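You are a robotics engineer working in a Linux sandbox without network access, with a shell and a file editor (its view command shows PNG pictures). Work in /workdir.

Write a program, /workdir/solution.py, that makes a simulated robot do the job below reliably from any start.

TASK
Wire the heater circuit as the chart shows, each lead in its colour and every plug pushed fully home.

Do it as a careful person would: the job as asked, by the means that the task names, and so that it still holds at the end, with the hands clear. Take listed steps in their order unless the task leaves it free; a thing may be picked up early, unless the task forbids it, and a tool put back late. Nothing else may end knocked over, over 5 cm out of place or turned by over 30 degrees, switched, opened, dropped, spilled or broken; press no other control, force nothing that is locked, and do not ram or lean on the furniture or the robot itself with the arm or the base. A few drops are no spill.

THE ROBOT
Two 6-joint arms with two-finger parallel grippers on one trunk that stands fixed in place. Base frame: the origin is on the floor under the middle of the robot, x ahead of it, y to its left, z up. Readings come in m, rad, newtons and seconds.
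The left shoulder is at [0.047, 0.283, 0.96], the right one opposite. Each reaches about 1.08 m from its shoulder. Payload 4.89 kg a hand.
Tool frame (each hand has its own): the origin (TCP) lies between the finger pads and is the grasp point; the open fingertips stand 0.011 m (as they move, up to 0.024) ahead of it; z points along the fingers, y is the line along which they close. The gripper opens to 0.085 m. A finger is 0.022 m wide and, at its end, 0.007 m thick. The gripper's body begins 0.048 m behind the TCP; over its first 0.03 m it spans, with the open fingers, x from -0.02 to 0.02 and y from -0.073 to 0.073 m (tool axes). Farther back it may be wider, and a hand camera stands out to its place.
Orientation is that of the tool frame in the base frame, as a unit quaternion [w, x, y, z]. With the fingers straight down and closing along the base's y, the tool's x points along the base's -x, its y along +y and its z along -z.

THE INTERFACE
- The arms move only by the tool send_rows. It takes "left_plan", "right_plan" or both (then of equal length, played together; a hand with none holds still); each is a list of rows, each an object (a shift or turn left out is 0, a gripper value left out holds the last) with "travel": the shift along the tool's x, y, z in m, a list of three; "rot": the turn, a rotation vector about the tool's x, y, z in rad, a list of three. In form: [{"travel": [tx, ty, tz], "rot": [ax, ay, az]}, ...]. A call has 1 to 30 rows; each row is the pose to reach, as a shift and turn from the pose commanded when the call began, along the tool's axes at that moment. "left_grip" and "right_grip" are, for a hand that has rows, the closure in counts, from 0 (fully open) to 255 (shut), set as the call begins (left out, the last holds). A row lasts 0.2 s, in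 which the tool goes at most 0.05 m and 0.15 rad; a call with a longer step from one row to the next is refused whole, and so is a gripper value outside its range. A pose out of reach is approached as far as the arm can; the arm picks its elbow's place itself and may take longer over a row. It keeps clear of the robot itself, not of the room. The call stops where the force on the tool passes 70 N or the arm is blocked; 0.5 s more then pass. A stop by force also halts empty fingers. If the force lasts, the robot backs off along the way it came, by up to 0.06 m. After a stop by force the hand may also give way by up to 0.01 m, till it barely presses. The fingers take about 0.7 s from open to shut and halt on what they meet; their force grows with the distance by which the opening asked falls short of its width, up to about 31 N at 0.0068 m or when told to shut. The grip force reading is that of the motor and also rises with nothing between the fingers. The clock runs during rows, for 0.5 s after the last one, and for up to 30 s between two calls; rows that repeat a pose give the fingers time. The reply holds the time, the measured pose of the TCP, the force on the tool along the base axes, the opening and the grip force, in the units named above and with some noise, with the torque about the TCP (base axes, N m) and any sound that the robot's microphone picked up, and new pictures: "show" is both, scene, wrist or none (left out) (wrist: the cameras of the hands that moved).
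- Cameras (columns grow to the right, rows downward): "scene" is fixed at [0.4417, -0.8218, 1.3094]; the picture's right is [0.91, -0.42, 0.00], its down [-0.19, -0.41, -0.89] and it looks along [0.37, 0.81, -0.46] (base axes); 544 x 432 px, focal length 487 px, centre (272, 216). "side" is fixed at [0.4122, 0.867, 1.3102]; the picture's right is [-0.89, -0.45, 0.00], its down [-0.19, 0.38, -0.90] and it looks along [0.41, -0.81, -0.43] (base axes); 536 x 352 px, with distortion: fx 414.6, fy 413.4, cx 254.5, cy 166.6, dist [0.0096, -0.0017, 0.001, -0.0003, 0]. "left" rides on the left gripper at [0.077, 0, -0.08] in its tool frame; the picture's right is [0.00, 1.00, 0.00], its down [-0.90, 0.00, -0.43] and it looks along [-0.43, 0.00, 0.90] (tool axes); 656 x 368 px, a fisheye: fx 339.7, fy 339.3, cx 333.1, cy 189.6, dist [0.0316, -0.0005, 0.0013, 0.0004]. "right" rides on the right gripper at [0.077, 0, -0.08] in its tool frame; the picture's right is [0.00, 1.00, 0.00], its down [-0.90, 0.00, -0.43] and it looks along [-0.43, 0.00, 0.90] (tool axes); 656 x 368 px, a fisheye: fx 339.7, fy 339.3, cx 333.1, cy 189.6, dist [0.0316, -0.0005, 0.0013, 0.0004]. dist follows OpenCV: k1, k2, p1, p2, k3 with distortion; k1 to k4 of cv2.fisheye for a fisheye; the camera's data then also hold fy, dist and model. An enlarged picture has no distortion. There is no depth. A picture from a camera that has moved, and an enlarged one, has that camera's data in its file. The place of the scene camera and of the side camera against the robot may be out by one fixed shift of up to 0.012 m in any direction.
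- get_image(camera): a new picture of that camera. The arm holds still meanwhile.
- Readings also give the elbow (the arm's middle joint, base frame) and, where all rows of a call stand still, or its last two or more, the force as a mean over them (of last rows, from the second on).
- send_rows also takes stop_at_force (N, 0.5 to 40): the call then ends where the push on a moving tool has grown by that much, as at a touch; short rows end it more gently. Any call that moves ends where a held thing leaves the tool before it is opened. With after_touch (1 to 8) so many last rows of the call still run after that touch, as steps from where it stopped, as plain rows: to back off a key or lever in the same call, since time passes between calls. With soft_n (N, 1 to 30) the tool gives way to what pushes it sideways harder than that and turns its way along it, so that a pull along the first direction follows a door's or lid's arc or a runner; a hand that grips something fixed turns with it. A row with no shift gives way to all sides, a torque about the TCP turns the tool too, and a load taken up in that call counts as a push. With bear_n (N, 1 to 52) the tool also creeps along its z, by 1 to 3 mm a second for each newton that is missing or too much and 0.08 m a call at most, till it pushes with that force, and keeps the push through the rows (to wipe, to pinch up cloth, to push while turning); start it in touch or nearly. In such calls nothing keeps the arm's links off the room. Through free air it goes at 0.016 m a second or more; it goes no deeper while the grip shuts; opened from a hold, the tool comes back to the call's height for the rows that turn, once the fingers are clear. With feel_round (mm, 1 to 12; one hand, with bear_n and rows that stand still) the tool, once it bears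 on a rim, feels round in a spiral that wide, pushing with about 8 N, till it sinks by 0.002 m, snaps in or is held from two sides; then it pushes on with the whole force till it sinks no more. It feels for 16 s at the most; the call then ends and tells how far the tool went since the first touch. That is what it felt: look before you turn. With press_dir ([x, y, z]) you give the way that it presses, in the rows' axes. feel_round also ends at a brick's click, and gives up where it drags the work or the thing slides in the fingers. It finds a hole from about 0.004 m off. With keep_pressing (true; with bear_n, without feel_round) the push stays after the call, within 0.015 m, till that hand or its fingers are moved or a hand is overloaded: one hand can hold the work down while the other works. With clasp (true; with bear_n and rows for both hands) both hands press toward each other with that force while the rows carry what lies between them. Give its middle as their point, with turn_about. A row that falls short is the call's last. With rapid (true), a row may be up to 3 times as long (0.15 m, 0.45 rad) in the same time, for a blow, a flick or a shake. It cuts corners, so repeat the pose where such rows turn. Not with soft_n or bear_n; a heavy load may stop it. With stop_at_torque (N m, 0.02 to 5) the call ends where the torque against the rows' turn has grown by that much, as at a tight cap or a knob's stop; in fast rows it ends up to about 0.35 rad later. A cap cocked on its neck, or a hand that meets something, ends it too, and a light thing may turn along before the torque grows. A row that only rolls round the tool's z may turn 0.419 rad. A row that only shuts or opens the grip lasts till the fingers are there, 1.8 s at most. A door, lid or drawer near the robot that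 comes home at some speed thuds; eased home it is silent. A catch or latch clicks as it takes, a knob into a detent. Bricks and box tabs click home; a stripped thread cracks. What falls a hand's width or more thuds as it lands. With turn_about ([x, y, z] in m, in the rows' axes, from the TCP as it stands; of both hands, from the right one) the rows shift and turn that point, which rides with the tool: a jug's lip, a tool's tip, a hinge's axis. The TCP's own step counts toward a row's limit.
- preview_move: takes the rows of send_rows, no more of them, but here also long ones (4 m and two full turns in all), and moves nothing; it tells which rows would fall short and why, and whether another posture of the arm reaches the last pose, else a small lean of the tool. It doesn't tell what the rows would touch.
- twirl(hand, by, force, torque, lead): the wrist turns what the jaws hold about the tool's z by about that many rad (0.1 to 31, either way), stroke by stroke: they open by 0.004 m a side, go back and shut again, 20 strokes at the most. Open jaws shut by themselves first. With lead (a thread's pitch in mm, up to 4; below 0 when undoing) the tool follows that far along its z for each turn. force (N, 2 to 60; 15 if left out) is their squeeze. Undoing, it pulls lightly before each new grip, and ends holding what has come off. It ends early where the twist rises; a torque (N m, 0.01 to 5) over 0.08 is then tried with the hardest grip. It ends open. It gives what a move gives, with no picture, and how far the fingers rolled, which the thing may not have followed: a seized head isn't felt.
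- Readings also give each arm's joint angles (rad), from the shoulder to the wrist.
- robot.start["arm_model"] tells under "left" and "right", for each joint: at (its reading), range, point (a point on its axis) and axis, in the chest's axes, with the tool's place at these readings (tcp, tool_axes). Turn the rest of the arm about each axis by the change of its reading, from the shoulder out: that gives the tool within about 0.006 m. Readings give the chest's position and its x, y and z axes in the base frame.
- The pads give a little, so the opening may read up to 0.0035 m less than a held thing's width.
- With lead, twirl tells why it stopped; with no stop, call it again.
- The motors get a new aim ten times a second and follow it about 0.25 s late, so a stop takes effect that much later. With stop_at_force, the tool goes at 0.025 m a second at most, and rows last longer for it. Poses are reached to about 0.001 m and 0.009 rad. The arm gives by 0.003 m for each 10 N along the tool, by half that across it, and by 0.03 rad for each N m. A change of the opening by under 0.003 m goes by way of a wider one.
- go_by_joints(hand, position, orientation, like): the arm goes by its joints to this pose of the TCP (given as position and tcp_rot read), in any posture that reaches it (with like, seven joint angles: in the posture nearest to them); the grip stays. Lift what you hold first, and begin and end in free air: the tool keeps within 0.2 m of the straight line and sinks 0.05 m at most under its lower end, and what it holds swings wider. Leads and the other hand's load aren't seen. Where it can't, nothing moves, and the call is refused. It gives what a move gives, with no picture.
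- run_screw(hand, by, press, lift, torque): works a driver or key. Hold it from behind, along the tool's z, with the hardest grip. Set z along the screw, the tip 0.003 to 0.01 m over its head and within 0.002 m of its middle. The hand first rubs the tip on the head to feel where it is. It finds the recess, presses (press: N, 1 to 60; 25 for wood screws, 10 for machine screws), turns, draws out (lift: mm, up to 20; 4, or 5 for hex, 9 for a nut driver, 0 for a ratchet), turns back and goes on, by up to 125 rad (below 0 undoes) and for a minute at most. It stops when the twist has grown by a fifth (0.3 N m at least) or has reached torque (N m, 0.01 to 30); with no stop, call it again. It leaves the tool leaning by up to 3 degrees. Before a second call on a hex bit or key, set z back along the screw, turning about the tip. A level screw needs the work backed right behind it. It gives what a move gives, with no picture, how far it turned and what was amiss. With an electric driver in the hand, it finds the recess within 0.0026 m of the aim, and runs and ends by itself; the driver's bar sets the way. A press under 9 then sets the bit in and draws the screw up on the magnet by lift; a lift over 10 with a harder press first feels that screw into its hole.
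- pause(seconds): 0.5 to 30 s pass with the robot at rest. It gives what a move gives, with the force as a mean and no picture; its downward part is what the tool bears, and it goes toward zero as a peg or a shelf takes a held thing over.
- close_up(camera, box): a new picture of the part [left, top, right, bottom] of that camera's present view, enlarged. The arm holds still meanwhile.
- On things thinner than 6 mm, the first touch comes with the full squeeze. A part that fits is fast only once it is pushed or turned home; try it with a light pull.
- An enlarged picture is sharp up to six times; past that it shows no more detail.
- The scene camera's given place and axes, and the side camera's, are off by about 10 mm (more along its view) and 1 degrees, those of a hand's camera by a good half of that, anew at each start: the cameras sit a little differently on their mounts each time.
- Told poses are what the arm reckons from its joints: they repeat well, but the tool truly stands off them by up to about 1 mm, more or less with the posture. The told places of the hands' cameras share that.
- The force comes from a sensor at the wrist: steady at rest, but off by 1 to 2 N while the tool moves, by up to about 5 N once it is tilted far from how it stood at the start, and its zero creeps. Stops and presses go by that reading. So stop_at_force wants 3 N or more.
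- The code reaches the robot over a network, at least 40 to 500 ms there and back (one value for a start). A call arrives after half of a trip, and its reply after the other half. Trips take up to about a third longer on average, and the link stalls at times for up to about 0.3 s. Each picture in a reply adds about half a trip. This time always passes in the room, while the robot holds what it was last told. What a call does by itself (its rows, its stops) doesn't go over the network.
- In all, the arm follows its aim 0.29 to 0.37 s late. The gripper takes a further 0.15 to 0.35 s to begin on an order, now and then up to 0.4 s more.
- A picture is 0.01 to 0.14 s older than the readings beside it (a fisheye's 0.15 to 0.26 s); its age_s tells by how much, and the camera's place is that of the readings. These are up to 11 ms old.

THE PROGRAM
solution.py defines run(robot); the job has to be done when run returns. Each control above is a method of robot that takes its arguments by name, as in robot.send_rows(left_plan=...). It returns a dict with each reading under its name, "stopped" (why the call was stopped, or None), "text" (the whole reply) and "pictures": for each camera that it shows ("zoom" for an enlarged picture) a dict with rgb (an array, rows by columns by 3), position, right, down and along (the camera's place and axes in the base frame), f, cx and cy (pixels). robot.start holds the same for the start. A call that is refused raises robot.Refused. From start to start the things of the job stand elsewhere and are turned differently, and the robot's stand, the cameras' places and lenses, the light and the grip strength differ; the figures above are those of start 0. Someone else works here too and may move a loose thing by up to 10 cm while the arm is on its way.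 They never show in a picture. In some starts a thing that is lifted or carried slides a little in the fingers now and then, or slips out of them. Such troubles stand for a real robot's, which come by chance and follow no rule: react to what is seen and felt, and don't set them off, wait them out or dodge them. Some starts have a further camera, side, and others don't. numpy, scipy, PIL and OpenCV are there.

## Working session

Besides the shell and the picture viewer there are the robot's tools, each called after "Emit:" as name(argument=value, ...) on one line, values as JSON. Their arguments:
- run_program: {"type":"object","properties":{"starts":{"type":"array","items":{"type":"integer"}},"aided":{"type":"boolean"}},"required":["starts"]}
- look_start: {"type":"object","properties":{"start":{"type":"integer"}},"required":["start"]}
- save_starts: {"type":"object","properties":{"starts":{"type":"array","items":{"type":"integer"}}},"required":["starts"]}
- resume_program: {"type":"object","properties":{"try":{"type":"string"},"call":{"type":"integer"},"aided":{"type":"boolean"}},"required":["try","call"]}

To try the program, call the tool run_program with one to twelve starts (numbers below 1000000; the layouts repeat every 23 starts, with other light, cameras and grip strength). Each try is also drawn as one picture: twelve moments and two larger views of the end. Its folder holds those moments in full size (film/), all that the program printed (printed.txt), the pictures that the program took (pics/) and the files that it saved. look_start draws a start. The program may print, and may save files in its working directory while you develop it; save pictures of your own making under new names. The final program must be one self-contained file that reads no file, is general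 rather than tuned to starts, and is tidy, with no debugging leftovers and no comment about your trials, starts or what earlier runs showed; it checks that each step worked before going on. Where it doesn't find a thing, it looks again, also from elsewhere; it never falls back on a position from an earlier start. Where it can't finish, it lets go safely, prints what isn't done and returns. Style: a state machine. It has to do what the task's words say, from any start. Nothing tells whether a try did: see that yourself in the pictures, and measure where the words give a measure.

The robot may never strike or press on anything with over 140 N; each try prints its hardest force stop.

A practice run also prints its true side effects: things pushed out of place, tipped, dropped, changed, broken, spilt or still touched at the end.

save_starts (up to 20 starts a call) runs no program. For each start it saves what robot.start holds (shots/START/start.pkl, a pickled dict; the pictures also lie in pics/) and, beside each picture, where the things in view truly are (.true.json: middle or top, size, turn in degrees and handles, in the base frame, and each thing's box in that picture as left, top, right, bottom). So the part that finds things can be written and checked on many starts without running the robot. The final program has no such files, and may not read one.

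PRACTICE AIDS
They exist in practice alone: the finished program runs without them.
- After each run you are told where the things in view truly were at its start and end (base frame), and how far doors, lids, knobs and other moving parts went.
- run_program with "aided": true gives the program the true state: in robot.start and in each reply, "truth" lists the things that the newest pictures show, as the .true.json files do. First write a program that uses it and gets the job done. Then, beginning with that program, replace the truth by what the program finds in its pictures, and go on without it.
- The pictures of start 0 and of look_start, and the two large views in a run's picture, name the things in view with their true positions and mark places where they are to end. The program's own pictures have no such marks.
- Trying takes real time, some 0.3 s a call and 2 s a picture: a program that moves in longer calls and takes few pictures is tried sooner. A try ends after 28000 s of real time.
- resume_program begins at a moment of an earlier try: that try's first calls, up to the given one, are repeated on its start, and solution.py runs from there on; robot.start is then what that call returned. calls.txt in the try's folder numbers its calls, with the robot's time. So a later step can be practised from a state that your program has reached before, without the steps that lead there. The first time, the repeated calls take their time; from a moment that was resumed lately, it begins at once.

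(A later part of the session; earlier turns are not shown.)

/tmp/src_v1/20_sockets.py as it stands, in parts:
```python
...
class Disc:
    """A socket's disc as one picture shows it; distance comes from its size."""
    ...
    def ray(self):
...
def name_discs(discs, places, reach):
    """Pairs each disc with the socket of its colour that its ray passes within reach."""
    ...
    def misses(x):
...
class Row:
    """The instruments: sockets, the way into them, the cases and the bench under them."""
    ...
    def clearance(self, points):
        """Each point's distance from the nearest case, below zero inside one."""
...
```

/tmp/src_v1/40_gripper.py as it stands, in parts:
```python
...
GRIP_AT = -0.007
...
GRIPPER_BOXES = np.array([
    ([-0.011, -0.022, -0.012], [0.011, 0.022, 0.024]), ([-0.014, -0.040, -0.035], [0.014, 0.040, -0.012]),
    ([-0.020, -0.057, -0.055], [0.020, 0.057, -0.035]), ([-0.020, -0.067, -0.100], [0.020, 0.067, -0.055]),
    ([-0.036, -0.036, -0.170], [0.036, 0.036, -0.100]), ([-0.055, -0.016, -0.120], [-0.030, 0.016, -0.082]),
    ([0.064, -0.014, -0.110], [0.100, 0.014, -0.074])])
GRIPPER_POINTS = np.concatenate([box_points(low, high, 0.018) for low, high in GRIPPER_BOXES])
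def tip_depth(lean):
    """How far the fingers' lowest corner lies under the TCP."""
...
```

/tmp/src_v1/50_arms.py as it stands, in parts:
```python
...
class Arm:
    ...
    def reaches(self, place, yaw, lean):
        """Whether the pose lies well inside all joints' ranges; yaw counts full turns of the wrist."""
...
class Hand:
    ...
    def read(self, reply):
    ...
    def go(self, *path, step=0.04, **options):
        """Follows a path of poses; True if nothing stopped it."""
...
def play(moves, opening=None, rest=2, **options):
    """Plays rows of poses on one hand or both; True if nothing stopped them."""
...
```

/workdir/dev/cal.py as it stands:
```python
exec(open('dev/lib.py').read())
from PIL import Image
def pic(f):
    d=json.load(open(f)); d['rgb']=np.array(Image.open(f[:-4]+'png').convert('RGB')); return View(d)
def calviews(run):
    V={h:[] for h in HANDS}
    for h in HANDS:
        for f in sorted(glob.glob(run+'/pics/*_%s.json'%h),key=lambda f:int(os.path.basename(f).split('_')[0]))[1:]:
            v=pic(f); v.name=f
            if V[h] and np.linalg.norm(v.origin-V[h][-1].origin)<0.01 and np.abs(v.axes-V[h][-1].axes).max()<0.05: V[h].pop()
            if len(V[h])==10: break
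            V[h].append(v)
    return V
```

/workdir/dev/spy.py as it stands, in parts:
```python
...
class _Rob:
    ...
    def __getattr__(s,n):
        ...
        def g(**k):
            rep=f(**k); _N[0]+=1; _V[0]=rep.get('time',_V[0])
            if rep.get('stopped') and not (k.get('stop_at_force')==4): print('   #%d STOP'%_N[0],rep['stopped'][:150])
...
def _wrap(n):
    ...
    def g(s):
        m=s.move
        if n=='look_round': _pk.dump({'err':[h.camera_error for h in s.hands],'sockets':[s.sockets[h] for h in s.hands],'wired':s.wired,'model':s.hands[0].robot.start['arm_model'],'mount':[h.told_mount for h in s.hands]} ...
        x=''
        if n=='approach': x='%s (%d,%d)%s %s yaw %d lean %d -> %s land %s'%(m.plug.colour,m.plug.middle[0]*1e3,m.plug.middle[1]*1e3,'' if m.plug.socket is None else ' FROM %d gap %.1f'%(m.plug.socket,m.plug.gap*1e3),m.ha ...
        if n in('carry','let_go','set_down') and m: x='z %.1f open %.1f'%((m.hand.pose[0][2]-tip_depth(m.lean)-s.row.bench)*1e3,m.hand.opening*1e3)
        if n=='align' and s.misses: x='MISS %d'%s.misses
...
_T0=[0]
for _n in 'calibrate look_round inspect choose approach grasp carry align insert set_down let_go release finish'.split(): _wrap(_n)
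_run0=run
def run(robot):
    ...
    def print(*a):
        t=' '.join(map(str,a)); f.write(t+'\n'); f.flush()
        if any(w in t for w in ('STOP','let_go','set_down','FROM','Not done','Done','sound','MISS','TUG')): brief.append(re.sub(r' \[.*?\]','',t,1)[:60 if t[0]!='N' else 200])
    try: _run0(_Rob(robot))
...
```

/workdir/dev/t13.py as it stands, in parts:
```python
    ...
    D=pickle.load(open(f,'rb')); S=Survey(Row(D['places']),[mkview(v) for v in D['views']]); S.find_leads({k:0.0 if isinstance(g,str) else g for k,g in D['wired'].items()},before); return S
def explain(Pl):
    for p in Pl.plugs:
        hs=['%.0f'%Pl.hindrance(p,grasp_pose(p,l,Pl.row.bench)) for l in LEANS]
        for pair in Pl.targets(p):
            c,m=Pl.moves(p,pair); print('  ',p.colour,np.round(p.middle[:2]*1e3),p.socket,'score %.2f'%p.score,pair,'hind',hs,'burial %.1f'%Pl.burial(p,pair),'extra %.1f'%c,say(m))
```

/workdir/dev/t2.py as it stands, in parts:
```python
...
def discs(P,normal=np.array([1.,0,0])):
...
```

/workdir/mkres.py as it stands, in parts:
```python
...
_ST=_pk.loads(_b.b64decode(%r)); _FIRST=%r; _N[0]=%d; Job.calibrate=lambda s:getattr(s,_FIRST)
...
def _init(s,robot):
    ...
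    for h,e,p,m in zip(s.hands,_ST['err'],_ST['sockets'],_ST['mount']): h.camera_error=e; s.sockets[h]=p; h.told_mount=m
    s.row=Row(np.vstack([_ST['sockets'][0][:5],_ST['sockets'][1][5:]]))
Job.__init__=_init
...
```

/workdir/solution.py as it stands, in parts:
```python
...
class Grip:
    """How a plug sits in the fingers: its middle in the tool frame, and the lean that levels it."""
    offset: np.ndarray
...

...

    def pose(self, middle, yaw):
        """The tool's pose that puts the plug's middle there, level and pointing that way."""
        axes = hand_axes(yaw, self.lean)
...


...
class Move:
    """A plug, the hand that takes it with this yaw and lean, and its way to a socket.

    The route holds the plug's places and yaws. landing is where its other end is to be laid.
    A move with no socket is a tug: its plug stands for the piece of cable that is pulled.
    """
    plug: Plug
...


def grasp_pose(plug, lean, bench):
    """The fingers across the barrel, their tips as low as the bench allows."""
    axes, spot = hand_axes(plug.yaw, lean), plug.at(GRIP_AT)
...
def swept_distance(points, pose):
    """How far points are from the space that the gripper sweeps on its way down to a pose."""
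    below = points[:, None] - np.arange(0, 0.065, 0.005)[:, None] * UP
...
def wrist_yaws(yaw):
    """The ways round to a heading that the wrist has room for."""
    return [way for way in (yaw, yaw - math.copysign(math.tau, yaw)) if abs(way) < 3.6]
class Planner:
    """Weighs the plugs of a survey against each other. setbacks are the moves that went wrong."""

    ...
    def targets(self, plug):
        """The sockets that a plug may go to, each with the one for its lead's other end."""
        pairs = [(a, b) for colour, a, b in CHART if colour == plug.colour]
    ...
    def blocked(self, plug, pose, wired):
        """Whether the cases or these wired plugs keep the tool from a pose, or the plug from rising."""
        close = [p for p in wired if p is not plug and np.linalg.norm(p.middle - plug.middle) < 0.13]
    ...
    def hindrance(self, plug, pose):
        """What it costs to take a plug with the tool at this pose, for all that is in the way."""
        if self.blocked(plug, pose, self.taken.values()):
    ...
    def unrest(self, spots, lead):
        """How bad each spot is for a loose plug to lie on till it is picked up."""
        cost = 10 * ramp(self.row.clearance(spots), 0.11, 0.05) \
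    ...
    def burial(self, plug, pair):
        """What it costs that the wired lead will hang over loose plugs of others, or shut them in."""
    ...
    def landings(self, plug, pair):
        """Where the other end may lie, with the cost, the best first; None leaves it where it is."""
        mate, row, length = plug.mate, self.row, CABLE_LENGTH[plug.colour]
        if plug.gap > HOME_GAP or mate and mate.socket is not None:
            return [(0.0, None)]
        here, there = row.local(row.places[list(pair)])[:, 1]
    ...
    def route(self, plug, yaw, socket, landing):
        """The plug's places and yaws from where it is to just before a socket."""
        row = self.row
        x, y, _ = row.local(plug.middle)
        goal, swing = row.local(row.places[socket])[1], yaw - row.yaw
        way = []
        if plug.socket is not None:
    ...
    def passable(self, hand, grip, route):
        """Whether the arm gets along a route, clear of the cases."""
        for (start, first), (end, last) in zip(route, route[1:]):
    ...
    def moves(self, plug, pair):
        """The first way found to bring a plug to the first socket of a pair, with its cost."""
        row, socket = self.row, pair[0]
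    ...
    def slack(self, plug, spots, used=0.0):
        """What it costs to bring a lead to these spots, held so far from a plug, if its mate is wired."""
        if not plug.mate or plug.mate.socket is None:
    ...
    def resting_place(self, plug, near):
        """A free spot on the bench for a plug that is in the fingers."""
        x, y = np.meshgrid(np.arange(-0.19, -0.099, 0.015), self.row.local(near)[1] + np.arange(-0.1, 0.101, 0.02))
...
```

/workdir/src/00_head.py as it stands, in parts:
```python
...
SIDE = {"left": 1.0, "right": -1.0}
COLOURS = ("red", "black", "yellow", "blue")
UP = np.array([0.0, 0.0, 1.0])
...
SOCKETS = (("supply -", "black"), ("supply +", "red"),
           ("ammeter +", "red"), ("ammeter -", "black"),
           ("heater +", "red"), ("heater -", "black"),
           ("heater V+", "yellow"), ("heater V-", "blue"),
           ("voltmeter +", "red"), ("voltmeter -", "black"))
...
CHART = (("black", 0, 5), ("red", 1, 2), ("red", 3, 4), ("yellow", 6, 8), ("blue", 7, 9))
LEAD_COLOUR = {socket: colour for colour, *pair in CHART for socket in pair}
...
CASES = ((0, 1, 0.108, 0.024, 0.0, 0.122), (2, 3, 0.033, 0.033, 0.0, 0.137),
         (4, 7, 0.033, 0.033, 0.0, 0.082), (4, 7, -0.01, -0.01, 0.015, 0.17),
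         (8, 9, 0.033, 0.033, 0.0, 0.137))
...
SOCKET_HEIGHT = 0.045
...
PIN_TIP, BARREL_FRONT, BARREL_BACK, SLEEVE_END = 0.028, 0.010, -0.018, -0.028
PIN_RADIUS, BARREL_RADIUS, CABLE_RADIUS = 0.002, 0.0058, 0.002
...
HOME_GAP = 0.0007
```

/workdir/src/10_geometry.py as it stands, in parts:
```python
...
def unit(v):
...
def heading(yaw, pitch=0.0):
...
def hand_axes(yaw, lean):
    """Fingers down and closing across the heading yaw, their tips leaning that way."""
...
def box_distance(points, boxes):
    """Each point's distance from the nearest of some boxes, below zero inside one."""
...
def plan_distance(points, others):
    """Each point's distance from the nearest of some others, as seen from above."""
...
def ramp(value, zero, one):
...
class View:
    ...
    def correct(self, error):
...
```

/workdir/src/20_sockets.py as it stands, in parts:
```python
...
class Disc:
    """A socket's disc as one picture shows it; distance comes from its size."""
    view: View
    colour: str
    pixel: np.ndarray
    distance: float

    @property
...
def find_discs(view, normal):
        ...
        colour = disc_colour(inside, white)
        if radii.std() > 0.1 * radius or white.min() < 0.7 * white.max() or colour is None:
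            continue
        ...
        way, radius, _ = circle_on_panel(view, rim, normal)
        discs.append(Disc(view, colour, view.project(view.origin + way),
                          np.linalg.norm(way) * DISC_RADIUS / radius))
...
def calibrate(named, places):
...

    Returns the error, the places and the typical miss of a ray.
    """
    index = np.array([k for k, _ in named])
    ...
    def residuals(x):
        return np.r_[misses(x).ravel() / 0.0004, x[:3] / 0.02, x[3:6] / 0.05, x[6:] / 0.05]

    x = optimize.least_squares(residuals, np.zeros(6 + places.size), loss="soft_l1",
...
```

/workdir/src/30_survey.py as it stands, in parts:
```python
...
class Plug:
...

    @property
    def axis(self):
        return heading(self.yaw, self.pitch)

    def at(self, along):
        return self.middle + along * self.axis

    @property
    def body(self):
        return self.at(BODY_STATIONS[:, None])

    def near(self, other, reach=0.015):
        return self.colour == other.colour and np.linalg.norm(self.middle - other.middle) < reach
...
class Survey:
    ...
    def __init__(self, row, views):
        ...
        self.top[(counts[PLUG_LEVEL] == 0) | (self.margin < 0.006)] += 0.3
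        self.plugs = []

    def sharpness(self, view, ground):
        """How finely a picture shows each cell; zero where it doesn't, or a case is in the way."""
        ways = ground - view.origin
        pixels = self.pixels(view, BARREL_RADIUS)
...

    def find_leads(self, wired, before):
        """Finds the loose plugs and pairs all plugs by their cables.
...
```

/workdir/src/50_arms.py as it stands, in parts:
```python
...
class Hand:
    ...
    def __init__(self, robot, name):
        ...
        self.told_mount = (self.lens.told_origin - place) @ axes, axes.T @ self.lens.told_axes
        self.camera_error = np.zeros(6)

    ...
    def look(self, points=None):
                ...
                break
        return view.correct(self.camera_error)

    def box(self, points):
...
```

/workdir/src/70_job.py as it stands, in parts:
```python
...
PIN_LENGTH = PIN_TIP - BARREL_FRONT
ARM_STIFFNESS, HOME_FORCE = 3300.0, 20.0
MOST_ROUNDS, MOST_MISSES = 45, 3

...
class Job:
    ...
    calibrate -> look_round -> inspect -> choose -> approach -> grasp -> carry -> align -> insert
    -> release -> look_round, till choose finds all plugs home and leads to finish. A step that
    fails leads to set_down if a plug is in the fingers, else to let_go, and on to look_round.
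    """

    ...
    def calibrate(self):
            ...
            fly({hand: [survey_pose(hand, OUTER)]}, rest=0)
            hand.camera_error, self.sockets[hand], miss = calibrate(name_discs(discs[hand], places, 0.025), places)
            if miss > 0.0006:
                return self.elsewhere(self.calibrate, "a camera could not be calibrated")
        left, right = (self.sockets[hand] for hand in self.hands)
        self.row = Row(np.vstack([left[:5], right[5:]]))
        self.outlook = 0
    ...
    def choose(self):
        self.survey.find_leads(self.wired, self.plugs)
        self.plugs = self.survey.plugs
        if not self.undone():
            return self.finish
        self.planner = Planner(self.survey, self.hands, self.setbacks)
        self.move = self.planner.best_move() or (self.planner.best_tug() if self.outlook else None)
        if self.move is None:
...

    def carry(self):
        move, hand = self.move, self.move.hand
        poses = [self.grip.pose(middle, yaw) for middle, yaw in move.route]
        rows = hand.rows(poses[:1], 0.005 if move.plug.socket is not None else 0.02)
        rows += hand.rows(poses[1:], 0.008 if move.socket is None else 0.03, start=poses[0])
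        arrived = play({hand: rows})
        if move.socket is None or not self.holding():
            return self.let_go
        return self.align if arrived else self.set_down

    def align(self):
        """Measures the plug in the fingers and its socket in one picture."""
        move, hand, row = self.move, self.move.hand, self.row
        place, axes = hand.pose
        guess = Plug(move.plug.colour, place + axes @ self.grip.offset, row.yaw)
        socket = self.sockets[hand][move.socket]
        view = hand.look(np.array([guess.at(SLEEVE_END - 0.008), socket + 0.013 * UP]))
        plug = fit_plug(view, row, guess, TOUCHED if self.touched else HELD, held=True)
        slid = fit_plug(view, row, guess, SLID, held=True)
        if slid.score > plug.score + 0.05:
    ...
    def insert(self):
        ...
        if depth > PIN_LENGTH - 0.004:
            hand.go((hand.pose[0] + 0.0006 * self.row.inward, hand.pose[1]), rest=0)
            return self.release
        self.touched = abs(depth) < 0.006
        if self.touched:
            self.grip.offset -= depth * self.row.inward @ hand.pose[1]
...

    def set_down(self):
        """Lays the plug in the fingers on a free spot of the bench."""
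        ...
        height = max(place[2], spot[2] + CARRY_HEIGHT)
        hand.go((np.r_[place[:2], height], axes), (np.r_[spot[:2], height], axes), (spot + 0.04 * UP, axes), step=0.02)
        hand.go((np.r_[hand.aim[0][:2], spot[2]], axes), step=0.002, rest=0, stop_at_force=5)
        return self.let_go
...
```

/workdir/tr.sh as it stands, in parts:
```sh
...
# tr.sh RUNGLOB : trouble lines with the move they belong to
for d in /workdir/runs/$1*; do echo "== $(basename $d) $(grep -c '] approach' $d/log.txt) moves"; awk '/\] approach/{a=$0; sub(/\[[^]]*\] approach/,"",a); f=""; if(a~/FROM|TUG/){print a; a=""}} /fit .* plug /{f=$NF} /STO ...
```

View /workdir/view/a.png

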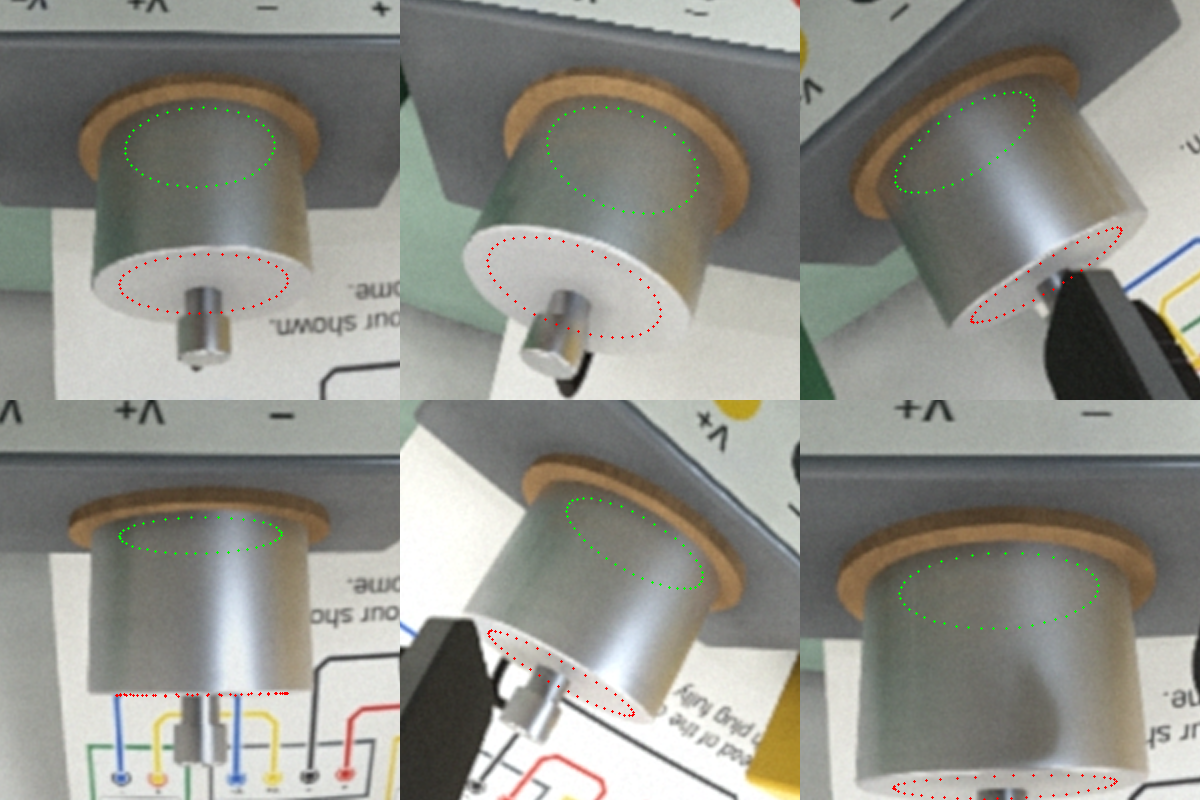

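```bash
cd /workdir && rm -rf /tmp/src_v2 && cp -r src /tmp/src_v2
python3 - <<'EOF'
import re
def sub(f,a,b,n=1):
    s=open(f).read(); assert s.count(a)>=1,(f,a); assert n!=1 or s.count(a)==1,(f,a); open(f,'w').write(s.replace(a,b))
# head
sub('src/00_head.py','(4, 7, -0.01, -0.01, 0.015, 0.17)','(4, 7, -0.022, -0.022, 0.019, 0.143)')
# sockets
f='src/20_sockets.py'
sub(f,'''    """A socket's disc as one picture shows it; distance comes from its size."""
    view: View
    colour: str
    pixel: np.ndarray
    distance: float
''','''    """A socket's disc as one picture shows it, with the panel's white; distance comes from its size."""
    view: View
    colour: str
    white: np.ndarray
    pixel: np.ndarray
    distance: float
''')
sub(f,'white.min() < 0.7 * white.max()','white.min() < 0.45 * white.max()')
sub(f,'discs.append(Disc(view, colour, view.project','discs.append(Disc(view, colour, white, view.project')
sub(f,'''    Returns the error, the places and the typical miss of a ray.
''','''    The sockets lie on one level line. Returns the error, the places and the typical miss of a ray.
''')
sub(f,'''        return np.r_[misses(x).ravel() / 0.0004, x[:3] / 0.02, x[3:6] / 0.05, x[6:] / 0.05]
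''','''        ahead, left, up = (places + x[6:].reshape(-1, 3)).T
        off_line = np.r_[ahead - np.polyval(np.polyfit(left, ahead, 1), left), up - up.mean()]
        return np.r_[misses(x).ravel() / 0.0004, off_line / 0.001, x[:3] / 0.02, x[3:6] / 0.05, x[6:] / 0.05]
''')
# arms
f='src/50_arms.py'
sub(f,'self.camera_error = np.zeros(6)','self.camera_error, self.white = np.zeros(6), np.ones(3)')
sub(f,'''        return view.correct(self.camera_error)
''','''        view.rgb = cv2.transform(view.rgb, np.diag(self.white.mean() / self.white))
        return view.correct(self.camera_error)
''')
# survey
f='src/30_survey.py'
s=open(f).read(); i=s.index('    def find_leads(')
s=s[:i]+'''    def find_leads(self, wired, known):
        """Finds the loose plugs and pairs all plugs by their cables; a plug's mate may be out of sight.

        wired maps sockets to their plugs' gaps. known holds the pairs of plugs found joined before.
        """
        for index, colour in enumerate(COLOURS):
            leads = sum(c == colour for c, _, _ in CHART)
            plugs = [seated(self.row, k, gap) for k, gap in wired.items() if LEAD_COLOUR[k] == colour]
            missing = 2 * leads - len(plugs)
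            image = np.ascontiguousarray(self.flat[..., index])
            plugs += self.find_plugs(colour, image, BARREL_RADIUS, 0.3)[:missing] if missing else []
            ways = {p: self.trace(p, [q for q in plugs if q is not p]) for p in plugs}

            def cost(pairs):
                total = sum(min(ways[p][None][0], 70) / 2 + 12 for p in plugs if p not in sum(pairs, ()))
                for a, b in pairs:
                    total += min(ways[a][b][0], ways[b][a][0], 70)
                    if any(p.near(a) and q.near(b) or p.near(b) and q.near(a) for p, q in known):
                        total -= 15 if None in (a.socket, b.socket) else 50
                return total

            options = [pairs for count in range(max(len(plugs) - leads, 0), leads + 1)
                       for pairs in itertools.combinations(itertools.combinations(plugs, 2), count)
                       if len(set(sum(pairs, ()))) == 2 * count]
            for a, b in min(options, key=cost):
                a.mate, b.mate = b, a
            for plug in plugs:
                traced = plug.mate is not None and ways[plug][plug.mate][0] < ways[plug][None][0] + 25
                course = self.raise_course(colour, ways[plug][plug.mate if traced else None][1])
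                plug.cable = course[:len(course) // 2 + 1] if traced else course
            self.plugs += plugs


'''
s=s.replace('''    def near(self, other, reach=0.015):''','''    @property
    def lead(self):
        return (self, self.mate) if self.mate else (self,)

    @property
    def free(self):
        """Whether neither end of its lead is in a socket."""
        return all(plug.socket is None for plug in self.lead)

    def near(self, other, reach=0.015):''')
open(f,'w').write(s)
EOF
cat > src/60_plan.py <<'EOF'
# ---------------------------------------------------------------- choosing the next plug

LEANS, CABLE_LEAN = (0.26, 0.35, 0.2, 0.43), 0.05
CARRY_HEIGHT = 0.09
STAND_OFF = PIN_TIP + 0.014
# A lead that hangs from a level plug has its other end so far behind that plug, and
# so much further down than its cable is long.
HANG_BACK, HANG_EXTRA = 0.085, 0.035
# How far the loop of a wired lead reaches out from the panels, and the radius of its corners.
LOOP_DEPTH, LOOP_RADIUS = 0.135, 0.04


@dataclass
class Grip:
    """How a plug sits in the fingers: its middle in the tool frame, and the lean that levels it."""
    offset: np.ndarray
    lean: float

    @classmethod
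    def of(cls, plug, pose):
        place, axes = pose
        return cls((plug.middle - place) @ axes, math.asin(axes[:, 2] @ heading(plug.yaw)) - plug.pitch)

    def pose(self, middle, yaw):
        """The tool's pose that puts the plug's middle there, level and pointing that way."""
        axes = hand_axes(yaw, self.lean)
        return middle - axes @ self.offset, axes


@dataclass
class Move:
    """A plug, the hand that takes it with this yaw and lean, and its way to a socket.

    The route holds the plug's places and yaws. landing is where its other end is to be laid.
    A move with no socket is a tug: its plug stands for the piece of cable that is pulled.
    """
    plug: Plug
    hand: Hand
    yaw: float
    lean: float
    route: list
    may_snag: bool
    socket: int = None
    landing: np.ndarray = None


def grasp_pose(plug, lean, bench):
    """The fingers across the barrel, their tips as low as the bench allows."""
    axes, spot = hand_axes(plug.yaw, lean), plug.at(GRIP_AT)
    floor = max(bench, spot[2] - 0.008)
    return spot - (floor + tip_depth(lean) - spot[2]) / math.cos(lean) * axes[:, 2], axes


def swept_distance(points, pose):
    """How far points are from the space that the gripper sweeps on its way down to a pose."""
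    below = points[:, None] - np.arange(0, 0.065, 0.005)[:, None] * UP
    return box_distance((below - pose[0]) @ pose[1], GRIPPER_BOXES).min(1, initial=np.inf)


def plug_clearance(plug, pose):
    return (swept_distance(plug.body, pose) - BODY_RADII).min()


def case_clearance(row, pose):
    return row.clearance(pose[0] + GRIPPER_POINTS @ pose[1].T).min()


def wrist_yaws(yaw):
    """The ways round to a heading that the wrist has room for."""
    return [way for way in (yaw, yaw - math.copysign(math.tau, yaw)) if abs(way) < 3.6]


def under_loops(row, points, pairs):
    """How surely points lie within the loops of leads that join these pairs of sockets."""
    local, share = row.local(points), np.zeros(points.shape[:-1])
    for pair in pairs:
        ends = row.local(row.places[list(pair)])[:, 1]
        out = np.stack([-local[..., 0] - LOOP_DEPTH, np.abs(local[..., 1] - ends.mean()) - np.ptp(ends) / 2])
        share = np.maximum(share, ramp(np.hypot(*np.maximum(out + LOOP_RADIUS, 0)) - LOOP_RADIUS, 0.018, 0.0))
    return share


class Planner:
    """Weighs the plugs of a survey against each other. setbacks are the moves that went wrong."""

    def __init__(self, survey, hands, setbacks):
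        self.survey, self.row, self.hands, self.setbacks = survey, survey.row, hands, setbacks
        self.plugs = survey.plugs
        self.loose = [p for p in self.plugs if p.socket is None]
        self.taken = {p.socket: p for p in self.plugs if p.socket is not None}
        self.loops = [pair for _, *pair in CHART if all(k in self.taken for k in pair)]

    def targets(self, plug):
        """The sockets that a plug may go to, each with the one for its lead's other end."""
        pairs = [(a, b) for colour, a, b in CHART if colour == plug.colour]
        pairs += [(b, a) for a, b in pairs]
        if plug.mate and plug.mate.socket is not None:
            return [(a, b) for a, b in pairs if b == plug.mate.socket and a not in self.taken]
        pairs = [pair for pair in pairs if all(self.taken.get(k, plug) is plug for k in pair)]
        rivals = [p for p in self.loose if p.colour == plug.colour and p not in plug.lead]
        if len(pairs) > 2 and rivals:
            leftmost = np.mean([p.middle[1] for p in rivals]) < np.mean([p.middle[1] for p in plug.lead])
            pairs = pairs[0::2] if leftmost else pairs[1::2]
        return pairs

    def blocked(self, plug, pose, wired):
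        """Whether the cases or these wired plugs keep the tool from a pose, or the plug from rising."""
        close = [p for p in wired if p is not plug and np.linalg.norm(p.middle - plug.middle) < 0.13]
        return case_clearance(self.row, pose) < 0.003 or any(
            plug_clearance(p, pose) < 0.002 or plan_distance(plug.body, p.body).min() < 0.012 for p in close)

    def hindrance(self, plug, pose):
        """What it costs to take a plug with the tool at this pose, for all that is in the way."""
        if self.blocked(plug, pose, self.taken.values()):
            return math.inf
        cost = 16 * under_loops(self.row, plug.at(GRIP_AT), self.loops) * plug.free
        for other in self.plugs:
            cable = other.cable[plan_distance(other.cable, plug.middle[None]) < 0.12]
            cost += min(ramp(swept_distance(cable, pose), 0.005, 0.001).sum() * 0.6, 6)
            if other is not plug:
                cost += 16 * ramp(plug_clearance(other, pose), 0.002, -0.003)
        return cost

    def regret(self, plug):
        """What it costs to try again where it went wrong before, or where a plug is in doubt."""
        return 6 * sum(move.plug.near(plug) for move in self.setbacks) + 10 * ramp(plug.score, 0.5, 0.3)

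    def unrest(self, spots, lead):
        """How bad each spot is for a loose plug to lie on till it is picked up."""
        cost = 10 * ramp(self.row.clearance(spots), 0.11, 0.05) + 6 * under_loops(self.row, spots, self.loops) \
            + 12 * ramp(self.survey.value(self.survey.margin, spots), 0.06, 0.015)
        for other in self.plugs:
            if other not in lead:
                wired = other.socket is not None
                cost += 7 * ramp(plan_distance(spots, other.body), 0.075 if wired else 0.06, 0.02)
                cost += (4 if wired else 2) * ramp(plan_distance(spots, other.cable), 0.05, 0.01)
        for move in self.setbacks:
            if move.landing is not None:
                cost += 4 * ramp(plan_distance(spots, move.landing[None]), 0.07, 0.02)
        return cost

    def shut_in(self, plug, pairs):
        """How surely leads that join these pairs of sockets keep a plug from being taken."""
        wired = [seated(self.row, k) for pair in pairs for k in pair]
        if all(self.blocked(plug, grasp_pose(plug, lean, self.row.bench), wired) for lean in LEANS):
            return 1.0
        return float(under_loops(self.row, plug.at(GRIP_AT), pairs))

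    def burials(self):
        """For each plug of a free lead, the least that it costs to wire that lead next.

        The cost is for the plugs that come to lie shut in by the leads wired before their own.
        """
        leads = list({frozenset(p.lead) for p in self.loose if p.free and self.targets(p)})
        shut = {lead: {other: np.array([self.shut_in(p, self.loops + self.targets(next(iter(other)))[:1]) for p in lead])
                       for other in leads if other is not lead} for lead in leads}
        least = {}
        for order in itertools.permutations(leads):
            shares = [np.max([shut[lead][other] for other in order[:k]], 0) for k, lead in enumerate(order) if k]
            cost = sum(14 * share.min() + 3 * share.max() for share in shares)
            for plug in order[0] if order else ():
                least[plug] = min(cost, least.get(plug, cost))
        return least

    def landings(self, plug, pair):
        """Where the other end may lie, with the cost, the best first; None leaves it where it is.

        A lead is left without a twist if that end lies on the side of its own socket.
        """
        mate, row, length = plug.mate, self.row, CABLE_LENGTH[plug.colour]
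        if plug.gap > HOME_GAP or mate and mate.socket is not None:
            return [(0.0, None)]
        here, there = row.local(row.places[list(pair)])[:, 1]
        reach = np.arange(0.12, length - 0.039, 0.02)
        x, y = (v.ravel() for v in np.meshgrid(np.arange(-0.19, -0.119, 0.0175), np.r_[reach, -reach]))
        spots = row.place(x, here + y, 0.0)
        costs = 3 + self.unrest(spots, plug.lead) + 6 * (y * (there - here) < 0) \
            + 10 * np.abs(np.abs(y) - 0.7 * length) + 8 * ramp(-np.sign(row.places[pair[1], 1]) * spots[:, 1], 0.05, 0.14)
        options = [(costs[k], spots[k]) for k in np.argsort(costs)[:24:3]]
        if mate and plug.free:
            span = plan_distance(row.place(np.array([-0.04, -0.09]), here, 0.0), mate.middle[None])
            twisted = np.cross(plug.axis, mate.middle - plug.middle)[2] * (there - here) < 0
            if span.min() > 0.08 and span.max() < length - 0.045:
                options.append((self.unrest(mate.middle[None], plug.lead)[0] + 6 * twisted, None))
        return sorted(options, key=lambda option: option[0])

    def route(self, plug, yaw, socket, landing):
        """The plug's places and yaws from where it is to just before a socket.

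        With a landing, the whole lead is lifted over the free bench, pointing along the row.
        Its lower end is set on that spot and laid over by an arc toward the socket.
        """
        row = self.row
        x, y, _ = row.local(plug.middle)
        goal, swing = row.local(row.places[socket])[1], yaw - row.yaw
        way = []
        if plug.socket is not None:
            x = -STAND_OFF
            way.append((x, y, SOCKET_HEIGHT, swing))
        lane = -0.06 - 0.013 * abs(swing)
        way += [(x, y, CARRY_HEIGHT, swing), (min(x, lane), y, CARRY_HEIGHT, swing)]
        if landing is None:
            way.append(((min(x, lane) + lane) / 2, (y + goal) / 2, CARRY_HEIGHT, swing / 2))
        else:
            lane, spot, _ = row.local(landing)
            side, drop = np.sign(goal - spot), CABLE_LENGTH[plug.colour] + HANG_EXTRA
            tip, along = spot - side * PIN_TIP, side * math.pi / 2
            way += [((x + lane) / 2 - 0.01, y, 0.115, (swing + along) / 2), (lane, y, 0.14, along),
                    (lane, y, drop + 0.055, along), (lane, tip + side * HANG_BACK, drop + 0.055, along),
                    (lane, tip + side * HANG_BACK, drop, along)]
            way += [(lane, tip + side * radius * math.sin(angle), radius * math.cos(angle), along)
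                    for angle, radius in ((0.62, drop + 0.003), (0.98, drop - 0.012))]
        way += [(-0.06, goal, CARRY_HEIGHT, 0), (-STAND_OFF, goal, SOCKET_HEIGHT + 0.012, 0),
                (-STAND_OFF, goal, SOCKET_HEIGHT, 0)]
        if plug.gap > HOME_GAP:
            del way[1:]
        return [(row.place(x, y, height), row.yaw + swing) for x, y, height, swing in way]

    def passable(self, hand, grip, route):
        """Whether the arm gets along a route, clear of the cases."""
        for (start, first), (end, last) in zip(route, route[1:]):
            for share in (0.25, 0.5, 0.75, 1):
                pose = grip.pose(start + share * (end - start), first + share * (last - first))
                if case_clearance(self.row, pose) < 0.004:
                    return False
        return all(hand.arm.reaches(grip.pose(middle, yaw)[0], yaw, grip.lean) for middle, yaw in route)

    def first_move(self, plug, pair, most):
        """The first way found to bring a plug to the first socket of a pair, with its cost."""
        row, socket = self.row, pair[0]
        poses = {lean: grasp_pose(plug, lean, row.bench) for lean in LEANS}
        hindrances = {lean: self.hindrance(plug, pose) + 3 * abs(lean - LEANS[0]) for lean, pose in poses.items()}
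        hands = sorted(self.hands, key=lambda h: -SIDE[h.name] * (plug.middle[1] + row.places[socket, 1]))
        grasps = [(hand, lean, yaw) for lean in sorted(LEANS, key=hindrances.get) if hindrances[lean] < most
                  for hand in hands for yaw in wrist_yaws(plug.yaw)
                  if hand.arm.reaches(poses[lean][0], yaw, lean)
                  and hand.arm.reaches(Grip.of(plug, poses[lean]).pose(row.places[socket], row.yaw)[0], row.yaw, lean)]
        lying = np.concatenate([part for p in plug.lead for part in (p.body, p.cable)])
        may_snag = under_loops(row, lying[lying[:, 2] < row.bench + 0.015], self.loops).any()
        for cost, landing in self.landings(plug, pair):
            for hand, lean, yaw in grasps:
                route = self.route(plug, yaw, socket, landing)
                if self.passable(hand, Grip.of(plug, poses[lean]), route):
                    return cost + hindrances[lean], Move(plug, hand, yaw, lean, route, may_snag, socket, landing)
        return math.inf, None

    def best_move(self, most):
        """Finishes a lead before it starts another, and lays a lead anew only if it must.

        most is the hindrance that a grasp may have.
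        """
        options, burials = [], self.burials()
        for plug in self.plugs:
            cost = self.regret(plug)
            if plug.gap > HOME_GAP:
                options.append((cost, plug, (plug.socket, None)))
                continue
            for pair in self.targets(plug):
                if plug.free:
                    way = abs(plug.middle[1] - self.row.places[pair[0], 1])
                    options.append((cost + 14 + burials[plug] + 4 * way, plug, pair))
                else:
                    options.append((cost + (plug.socket is not None) * (13 + 3 * (pair[0] != plug.socket)), plug, pair))
        least, best = math.inf, None
        for cost, plug, pair in sorted(options, key=lambda option: option[0]):
            if cost < least:
                extra, move = self.first_move(plug, pair, most)
                if cost + extra < least:
                    least, best = cost + extra, move
        return best

    def slack(self, plug, spots, used=0.0):
        """What it costs to bring a lead to these spots, held so far from a plug, if its mate is wired."""
        if not plug.mate or plug.mate.socket is None:
            return np.zeros(len(spots))
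        span = plan_distance(spots, plug.mate.at(SLEEVE_END)[None]) + used
        return 30 * ramp(span - CABLE_LENGTH[plug.colour], -0.07, -0.02)

    def best_tug(self, most):
        """Draws a plug that cannot be taken out into the open by its cable, if that costs less than most."""
        ways = np.array([heading(yaw) for yaw in np.arange(0, math.tau, math.tau / 12)])
        shifts = np.concatenate([0.05 * ways, 0.08 * ways, 0.11 * ways])
        options = []
        for plug in self.loose:
            tried = sum(move.socket is None and move.plug.colour == plug.colour for move in self.setbacks)
            unrest = self.unrest(plug.middle + shifts, plug.lead) + 10 * ramp(plug.score, 0.5, 0.3) + 5 * tried
            for k in range(4, len(plug.cable) - 2, 3):
                way = unit((plug.cable[k - 2] - plug.cable[k + 2]) * [1, 1, 0])
                piece = Plug(plug.colour, plug.cable[k] - GRIP_AT * way, math.atan2(way[1], way[0]))
                place, axes = grasp_pose(piece, CABLE_LEAN, self.row.bench)
                edge = 12 * ramp(self.survey.value(self.survey.margin, piece.middle + shifts), 0.02, 0.0)
                costs = unrest + edge + self.slack(plug, piece.middle + shifts, k * STRIDE) + 3 * unit(shifts) @ way \
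                    + 25 * k * STRIDE + self.regret(piece) + 2 * self.hindrance(piece, (place, axes))
                for cost, shift in sorted(zip(costs, shifts), key=lambda option: option[0])[:3]:
                    cost += sum(self.hindrance(replace(piece, middle=piece.middle + step), (place + step, axes))
                                for step in (shift / 2, shift)) / 2
                    options.append((cost, piece, shift, Grip.of(piece, (place, axes))))
        for cost, piece, shift, grip in sorted(options, key=lambda option: option[0]):
            hand = self.hands[int(piece.middle[1] < 0)]
            for yaw in wrist_yaws(piece.yaw) if cost < most else ():
                route = [(piece.middle + step, yaw) for step in (0.01 * UP, 0.01 * UP + shift, 0.003 * UP + shift)]
                if self.passable(hand, grip, route):
                    return Move(piece, hand, yaw, CABLE_LEAN, route, may_snag=True)
        return None

    def next_move(self, pressed):
        """The best free grasp; if there is none and it is pressed, a tug or a hindered grasp."""
        move = self.best_move(14)
        if move or not pressed:
            return move
        return self.best_tug(30) or self.best_move(30) or self.best_tug(math.inf)

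    def resting_place(self, plug, near):
        """A free spot on the bench for a plug that is in the fingers."""
        x, y = np.meshgrid(np.arange(-0.19, -0.099, 0.015), self.row.local(near)[1] + np.arange(-0.1, 0.101, 0.02))
        spots = self.row.place(x.ravel(), y.ravel(), 0.0)
        lead = [p for p in self.plugs if p.near(plug) or p is plug.mate]
        costs = self.unrest(spots, lead) + self.slack(plug, spots) + 20 * plan_distance(spots, near[None])
        return spots[costs.argmin()]


EOF
python3 - <<'EOF'
def sub(f,a,b):
    s=open(f).read(); assert s.count(a)==1,(f,a); open(f,'w').write(s.replace(a,b))
f='/workdir/src/70_job.py'
sub(f,'''ARM_STIFFNESS, HOME_FORCE = 3300.0, 20.0
MOST_ROUNDS, MOST_MISSES = 45, 3''','''ARM_STIFFNESS, HOME_FORCE, SNAG_FORCE = 3300.0, 20.0, 15.0
MOST_ROUNDS, MOST_MISSES = 40, 3''')
sub(f,'''    -> release -> look_round, till choose finds all plugs home and leads to finish. A step that
    fails leads to set_down if a plug is in the fingers, else to let_go, and on to look_round.
''','''    -> release -> look_round, till choose finds all plugs home and leads to finish. A step that fails
    leads to put_back or set_down if a plug is in the fingers, then to let_go and on to look_round.
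''')
sub(f,'''        self.plugs = []
        self.setbacks = []
''','''        self.plugs = []
        self.joined = []        # the pairs of plugs known to be the ends of one lead
        self.setbacks = []
        self.way_back = []
''')
sub(f,'''            hand.camera_error, self.sockets[hand], miss = calibrate(name_discs(discs[hand], places, 0.025), places)
            if miss > 0.0006:
                return self.elsewhere(self.calibrate, "a camera could not be calibrated")
        left, right = (self.sockets[hand] for hand in self.hands)
''','''            named = name_discs(discs[hand], places, 0.025)
            sightings = np.bincount([k for k, _ in named], minlength=len(SOCKETS))
            if sightings[socket - 2:socket + 3].min() < 3:
                return self.elsewhere(self.calibrate, "a camera did not see its sockets")
            hand.camera_error, places, miss = calibrate(named, places)
            if miss > 0.0006:
                return self.elsewhere(self.calibrate, "a camera could not be calibrated")
            hand.white = hand.white * np.median([unit(disc.white) for _, disc in named], 0)
            self.sockets[hand] = places
        left, right = (self.sockets[hand] for hand in self.hands)
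''')
sub(f,'''        self.survey.find_leads(self.wired, self.plugs)
        self.plugs = self.survey.plugs
''','''        self.survey.find_leads(self.wired, self.joined)
        self.plugs = self.survey.plugs
        self.joined = [p.lead for p in self.plugs if p.mate]
''')
sub(f,'''self.planner.best_move() or (self.planner.best_tug() if self.outlook else None)''','''self.planner.next_move(pressed=self.outlook > 0)''')
sub(f,'''    def carry(self):
        move, hand = self.move, self.move.hand
        poses = [self.grip.pose(middle, yaw) for middle, yaw in move.route]
        rows = hand.rows(poses[:1], 0.005 if move.plug.socket is not None else 0.02)
        rows += hand.rows(poses[1:], 0.008 if move.socket is None else 0.03, start=poses[0])
        arrived = play({hand: rows})
        if move.socket is None or not self.holding():
            return self.let_go
        return self.align if arrived else self.set_down
''','''    def carry(self):
        """Follows the route; a lead that may snag is lifted slowly, and only against a light pull."""
        move, hand = self.move, self.move.hand
        poses = [self.grip.pose(middle, yaw) for middle, yaw in move.route]
        rows = [hand.aim] + hand.rows(poses[:1], 0.005 if move.plug.socket is not None else 0.02)
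        rows += hand.rows(poses[1:], 0.03, start=poses[0])
        heights = np.array([place[2] for place, _ in rows])
        top = np.flatnonzero(heights > heights.max() - 0.001)[-1] if move.may_snag else 1
        lifted = not move.may_snag or play({hand: rows[1:top + 1]}, rest=0, stop_at_force=SNAG_FORCE)
        arrived = lifted and play({hand: rows[top:]})
        if move.socket is None or not self.holding():
            return self.let_go
        if arrived:
            return self.align
        passed = np.argmin([np.linalg.norm(place - hand.pose[0]) + 0.1 * np.linalg.norm(axes - hand.pose[1])
                            for place, axes in rows])
        self.way_back = rows[:max(passed, 1)][::-1]
        return self.put_back
''')
sub(f,'''            hand.go((hand.pose[0] + 0.0006 * self.row.inward, hand.pose[1]), rest=0)
''','''            hand.go((hand.pose[0] + 0.0006 * self.row.inward, hand.pose[1]), rest=0)
            if self.move.plug.mate:
                self.joined.append((seated(self.row, self.move.socket), self.move.plug.mate))
''')
sub(f,'''    def set_down(self):''','''    def put_back(self):
        """Takes a plug whose lead has snagged back along the way it came."""
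        self.move.hand.go(*self.way_back, rest=0, stop_at_force=8)
        return self.let_go

    def set_down(self):''')
sub(f,'''(spot + 0.04 * UP, axes), step=0.02)''','''(spot + 0.04 * UP, axes),
                rest=0, stop_at_force=SNAG_FORCE)''')
f='/workdir/dev/spy.py'
sub(f,'''            rep=f(**k); _N[0]+=1;''','''            if _N[0]>800: raise SystemExit('call cap')
            rep=f(**k); _N[0]+=1;''')
sub(f,"insert set_down let_go","insert put_back set_down let_go")
sub(f,"if n in('carry','let_go','set_down')","if n in('carry','let_go','set_down','put_back')")
sub(f,"'STOP','let_go','set_down'","'STOP','let_go','put_back','set_down'")
sub(f,"x='%s (%d,%d)%s %s yaw %d lean %d -> %s land %s'%(","x=('guard ' if m.may_snag else '')+'%s (%d,%d)%s %s yaw %d lean %d -> %s land %s'%(")
sub(f,"'wired':s.wired,'model'","'white':[h.white for h in s.hands],'wired':s.wired,'model'")
sub('/workdir/mkres.py',"    s.row=Row(","    for h,w in zip(s.hands,_ST.get('white',[])): h.white=w\n    s.row=Row(")
sub('/workdir/tr.sh',"(let_go|set_down)","(let_go|set_down|put_back)")
sub('/workdir/dev/t13.py',"c,m=Pl.moves(p,pair)","c,m=Pl.first_move(p,pair,14)")
sub('/workdir/dev/t13.py',"Pl.burial(p,pair)","B.get(p,0)")
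sub('/workdir/dev/t13.py',"def explain(Pl):\n","def explain(Pl):\n    B=Pl.burials()\n")
EOF
python3 dev/t18.py | cut -c1-150
```

```text
018_start24 l 10 [ 9  9  9 10 10  9  7  4  1  1] miss 0.08 x [0 0 0 0 0 0 0 0 0 0] z [0 0 0 0 0 0 0 0 0 0]
018_start24 r 10 [ 1  3  7  7 10 10 10 10  9  7] miss 0.07 x [0 0 0 0 0 0 0 0 0 0] z [1 1 1 1 1 1 1 1 1 1]
018_start25 l 10 [ 8 10 10 10  8  6  6  3  1  1] miss 0.07 x [0 0 0 0 0 0 0 0 0 0] z [0 0 0 1 0 0 0 0 0 0]
018_start25 r 10 [ 1  2  6  6 10 10 10 10  8  7] miss 0.09 x [0 0 0 0 0 0 0 0 0 0] z [1 1 1 1 1 1 1 1 1 1]
018_start27 l 10 [ 9  9 10 10  9  8  7  5  1  1] miss 0.06 x [0 0 0 0 0 0 0 0 0 0] z [0 0 0 0 0 0 0 0 0 0]
018_start27 r 10 [ 1  2  4  7 10 10 10 10  8  7] miss 0.09 x [0 0 0 0 0 0 0 0 0 0] z [0 0 0 0 0 0 0 0 0 0]
018_start28 l 10 [ 9 10 10 10  8  6  6  4  1  1] miss 0.07 x [0 0 0 0 0 0 0 0 0 0] z [ 0  0  0  0 -1 -1 -1 -1  0  0]
018_start28 r 10 [ 1  2  7  8 10 10 10 10  9  8] miss 0.06 x [0 0 0 0 0 0 0 0 0 0] z [0 0 0 1 0 0 0 0 0 0]
018_start29 l 10 [10 10 10 10  9  8  7  5  1  1] miss 0.06 x [-1 -1  0  0  0  0  0  0  1  1] z [0 0 0 0 0 0 0 0 0 0]
018_start29 r 10 [ 1  2  6  6  8  9  9 10  9  8] miss 0.11 x [0 0 0 0 0 0 0 0 0 0] z [0 0 0 0 0 0 0 0 0 0]
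018_start30 l 10 [10 10 10 10 10  7  7  3  1  1] miss 0.10 x [0 0 0 0 0 0 0 0 0 0] z [0 0 0 0 0 0 0 0 0 0]
018_start30 r 10 [ 1  2  5  7  9 10 10 10  9  8] miss 0.16 x [0 0 0 0 0 0 0 0 0 0] z [0 0 0 0 0 0 0 0 0 0]
018_start31 l 10 [ 8  9 10 10  9  8  6  2  1  1] miss 0.10 x [0 0 0 0 0 0 0 0 0 0] z [0 0 0 0 0 0 0 0 0 0]
018_start31 r 10 [ 1  2  6  7  9 10 10  9  9  8] miss 0.08 x [0 0 0 0 0 0 0 0 0 0] z [1 1 1 1 1 1 1 1 1 1]
018_start32 l 10 [ 9 10 10 10  9  6  6  6  1  1] miss 0.09 x [-1 -1  0  0  0  0  0  0  1  1] z [0 0 0 0 0 0 0 0 0 0]
018_start32 r 10 [1 2 5 6 9 9 9 9 8 7] miss 0.09 x [0 0 0 0 0 0 0 0 0 0] z [1 1 1 1 1 1 1 1 1 1]
018_start33 l 10 [ 9  9  9 10  8  6  4  3  1  1] miss 0.12 x [0 0 0 0 0 0 0 0 1 1] z [0 0 0 0 0 0 0 0 0 0]
018_start33 r 10 [ 1  2  6  6 10 10 10 10  8  7] miss 0.09 x [0 0 0 0 0 0 0 0 0 0] z [2 2 2 2 2 2 2 2 2 2]
018_start34 l 10 [ 9 10 10 10  9  8  7  3  1  1] miss 0.10 x [0 0 0 0 0 0 0 0 0 0] z [1 1 1 0 0 0 0 0 0 0]
018_start34 r 10 [ 1  2  6  7  9 10  9 10 10  9] miss 0.09 x [0 0 0 0 0 0 0 0 0 0] z [1 1 1 1 1 1 0 0 0 0]
018_start35 l 10 [ 9 10 10 10  7  6  5  5  1  1] miss 0.09 x [0 0 0 0 0 0 0 0 0 0] z [1 1 1 1 1 1 1 1 1 1]
018_start35 r 10 [ 1  2  6  6  9 10 10 10  9  8] miss 0.08 x [0 0 0 0 0 0 0 0 0 0] z [0 0 0 0 0 0 0 0 1 1]
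018_start36 l 10 [10 10 10 10  9  6  7  5  1  1] miss 0.12 x [0 0 0 0 0 0 0 0 0 0] z [-1 -1 -1 -1 -1 -1 -1 -1 -1 -1]
018_start36 r 10 [ 3  3  6  8 10 10  9  9  8  7] miss 0.09 x [0 0 0 0 0 0 0 0 0 0] z [ 0 -1 -1 -1  0  0  0  0  0  0]
015_start0 l 10 [ 9  9 10 10 10  8  5  6  1  1] miss 0.10 x [0 0 0 0 0 0 0 0 0 0] z [0 0 0 0 0 0 0 0 0 0]
015_start0 r 10 [ 1  2  7  9 10 10 10  9  8  6] miss 0.15 x [0 0 0 0 0 0 0 0 1 1] z [0 0 0 0 0 0 0 0 0 0]
015_start17 l 10 [10 10 10 10  7  6  7  4  1  1] miss 0.06 x [0 0 0 0 0 0 0 0 0 0] z [1 1 1 1 1 1 1 1 1 1]
015_start17 r 10 [ 1  1  6  8 10 10 10  9  9  7] miss 0.06 x [0 0 0 0 0 0 0 0 0 0] z [0 0 0 0 0 0 0 1 1 1]
015_start3 l 10 [ 9  9 10 10  9  7  5  3  1  1] miss 0.11 x [0 0 0 0 0 0 0 0 0 0] z [1 1 1 1 1 1 1 1 1 1]
015_start3 r 10 [ 1  2  4  7 10 10 10 10  8  6] miss 0.12 x [0 0 0 0 0 0 0 0 0 0] z [1 1 1 1 1 1 1 1 0 0]
```

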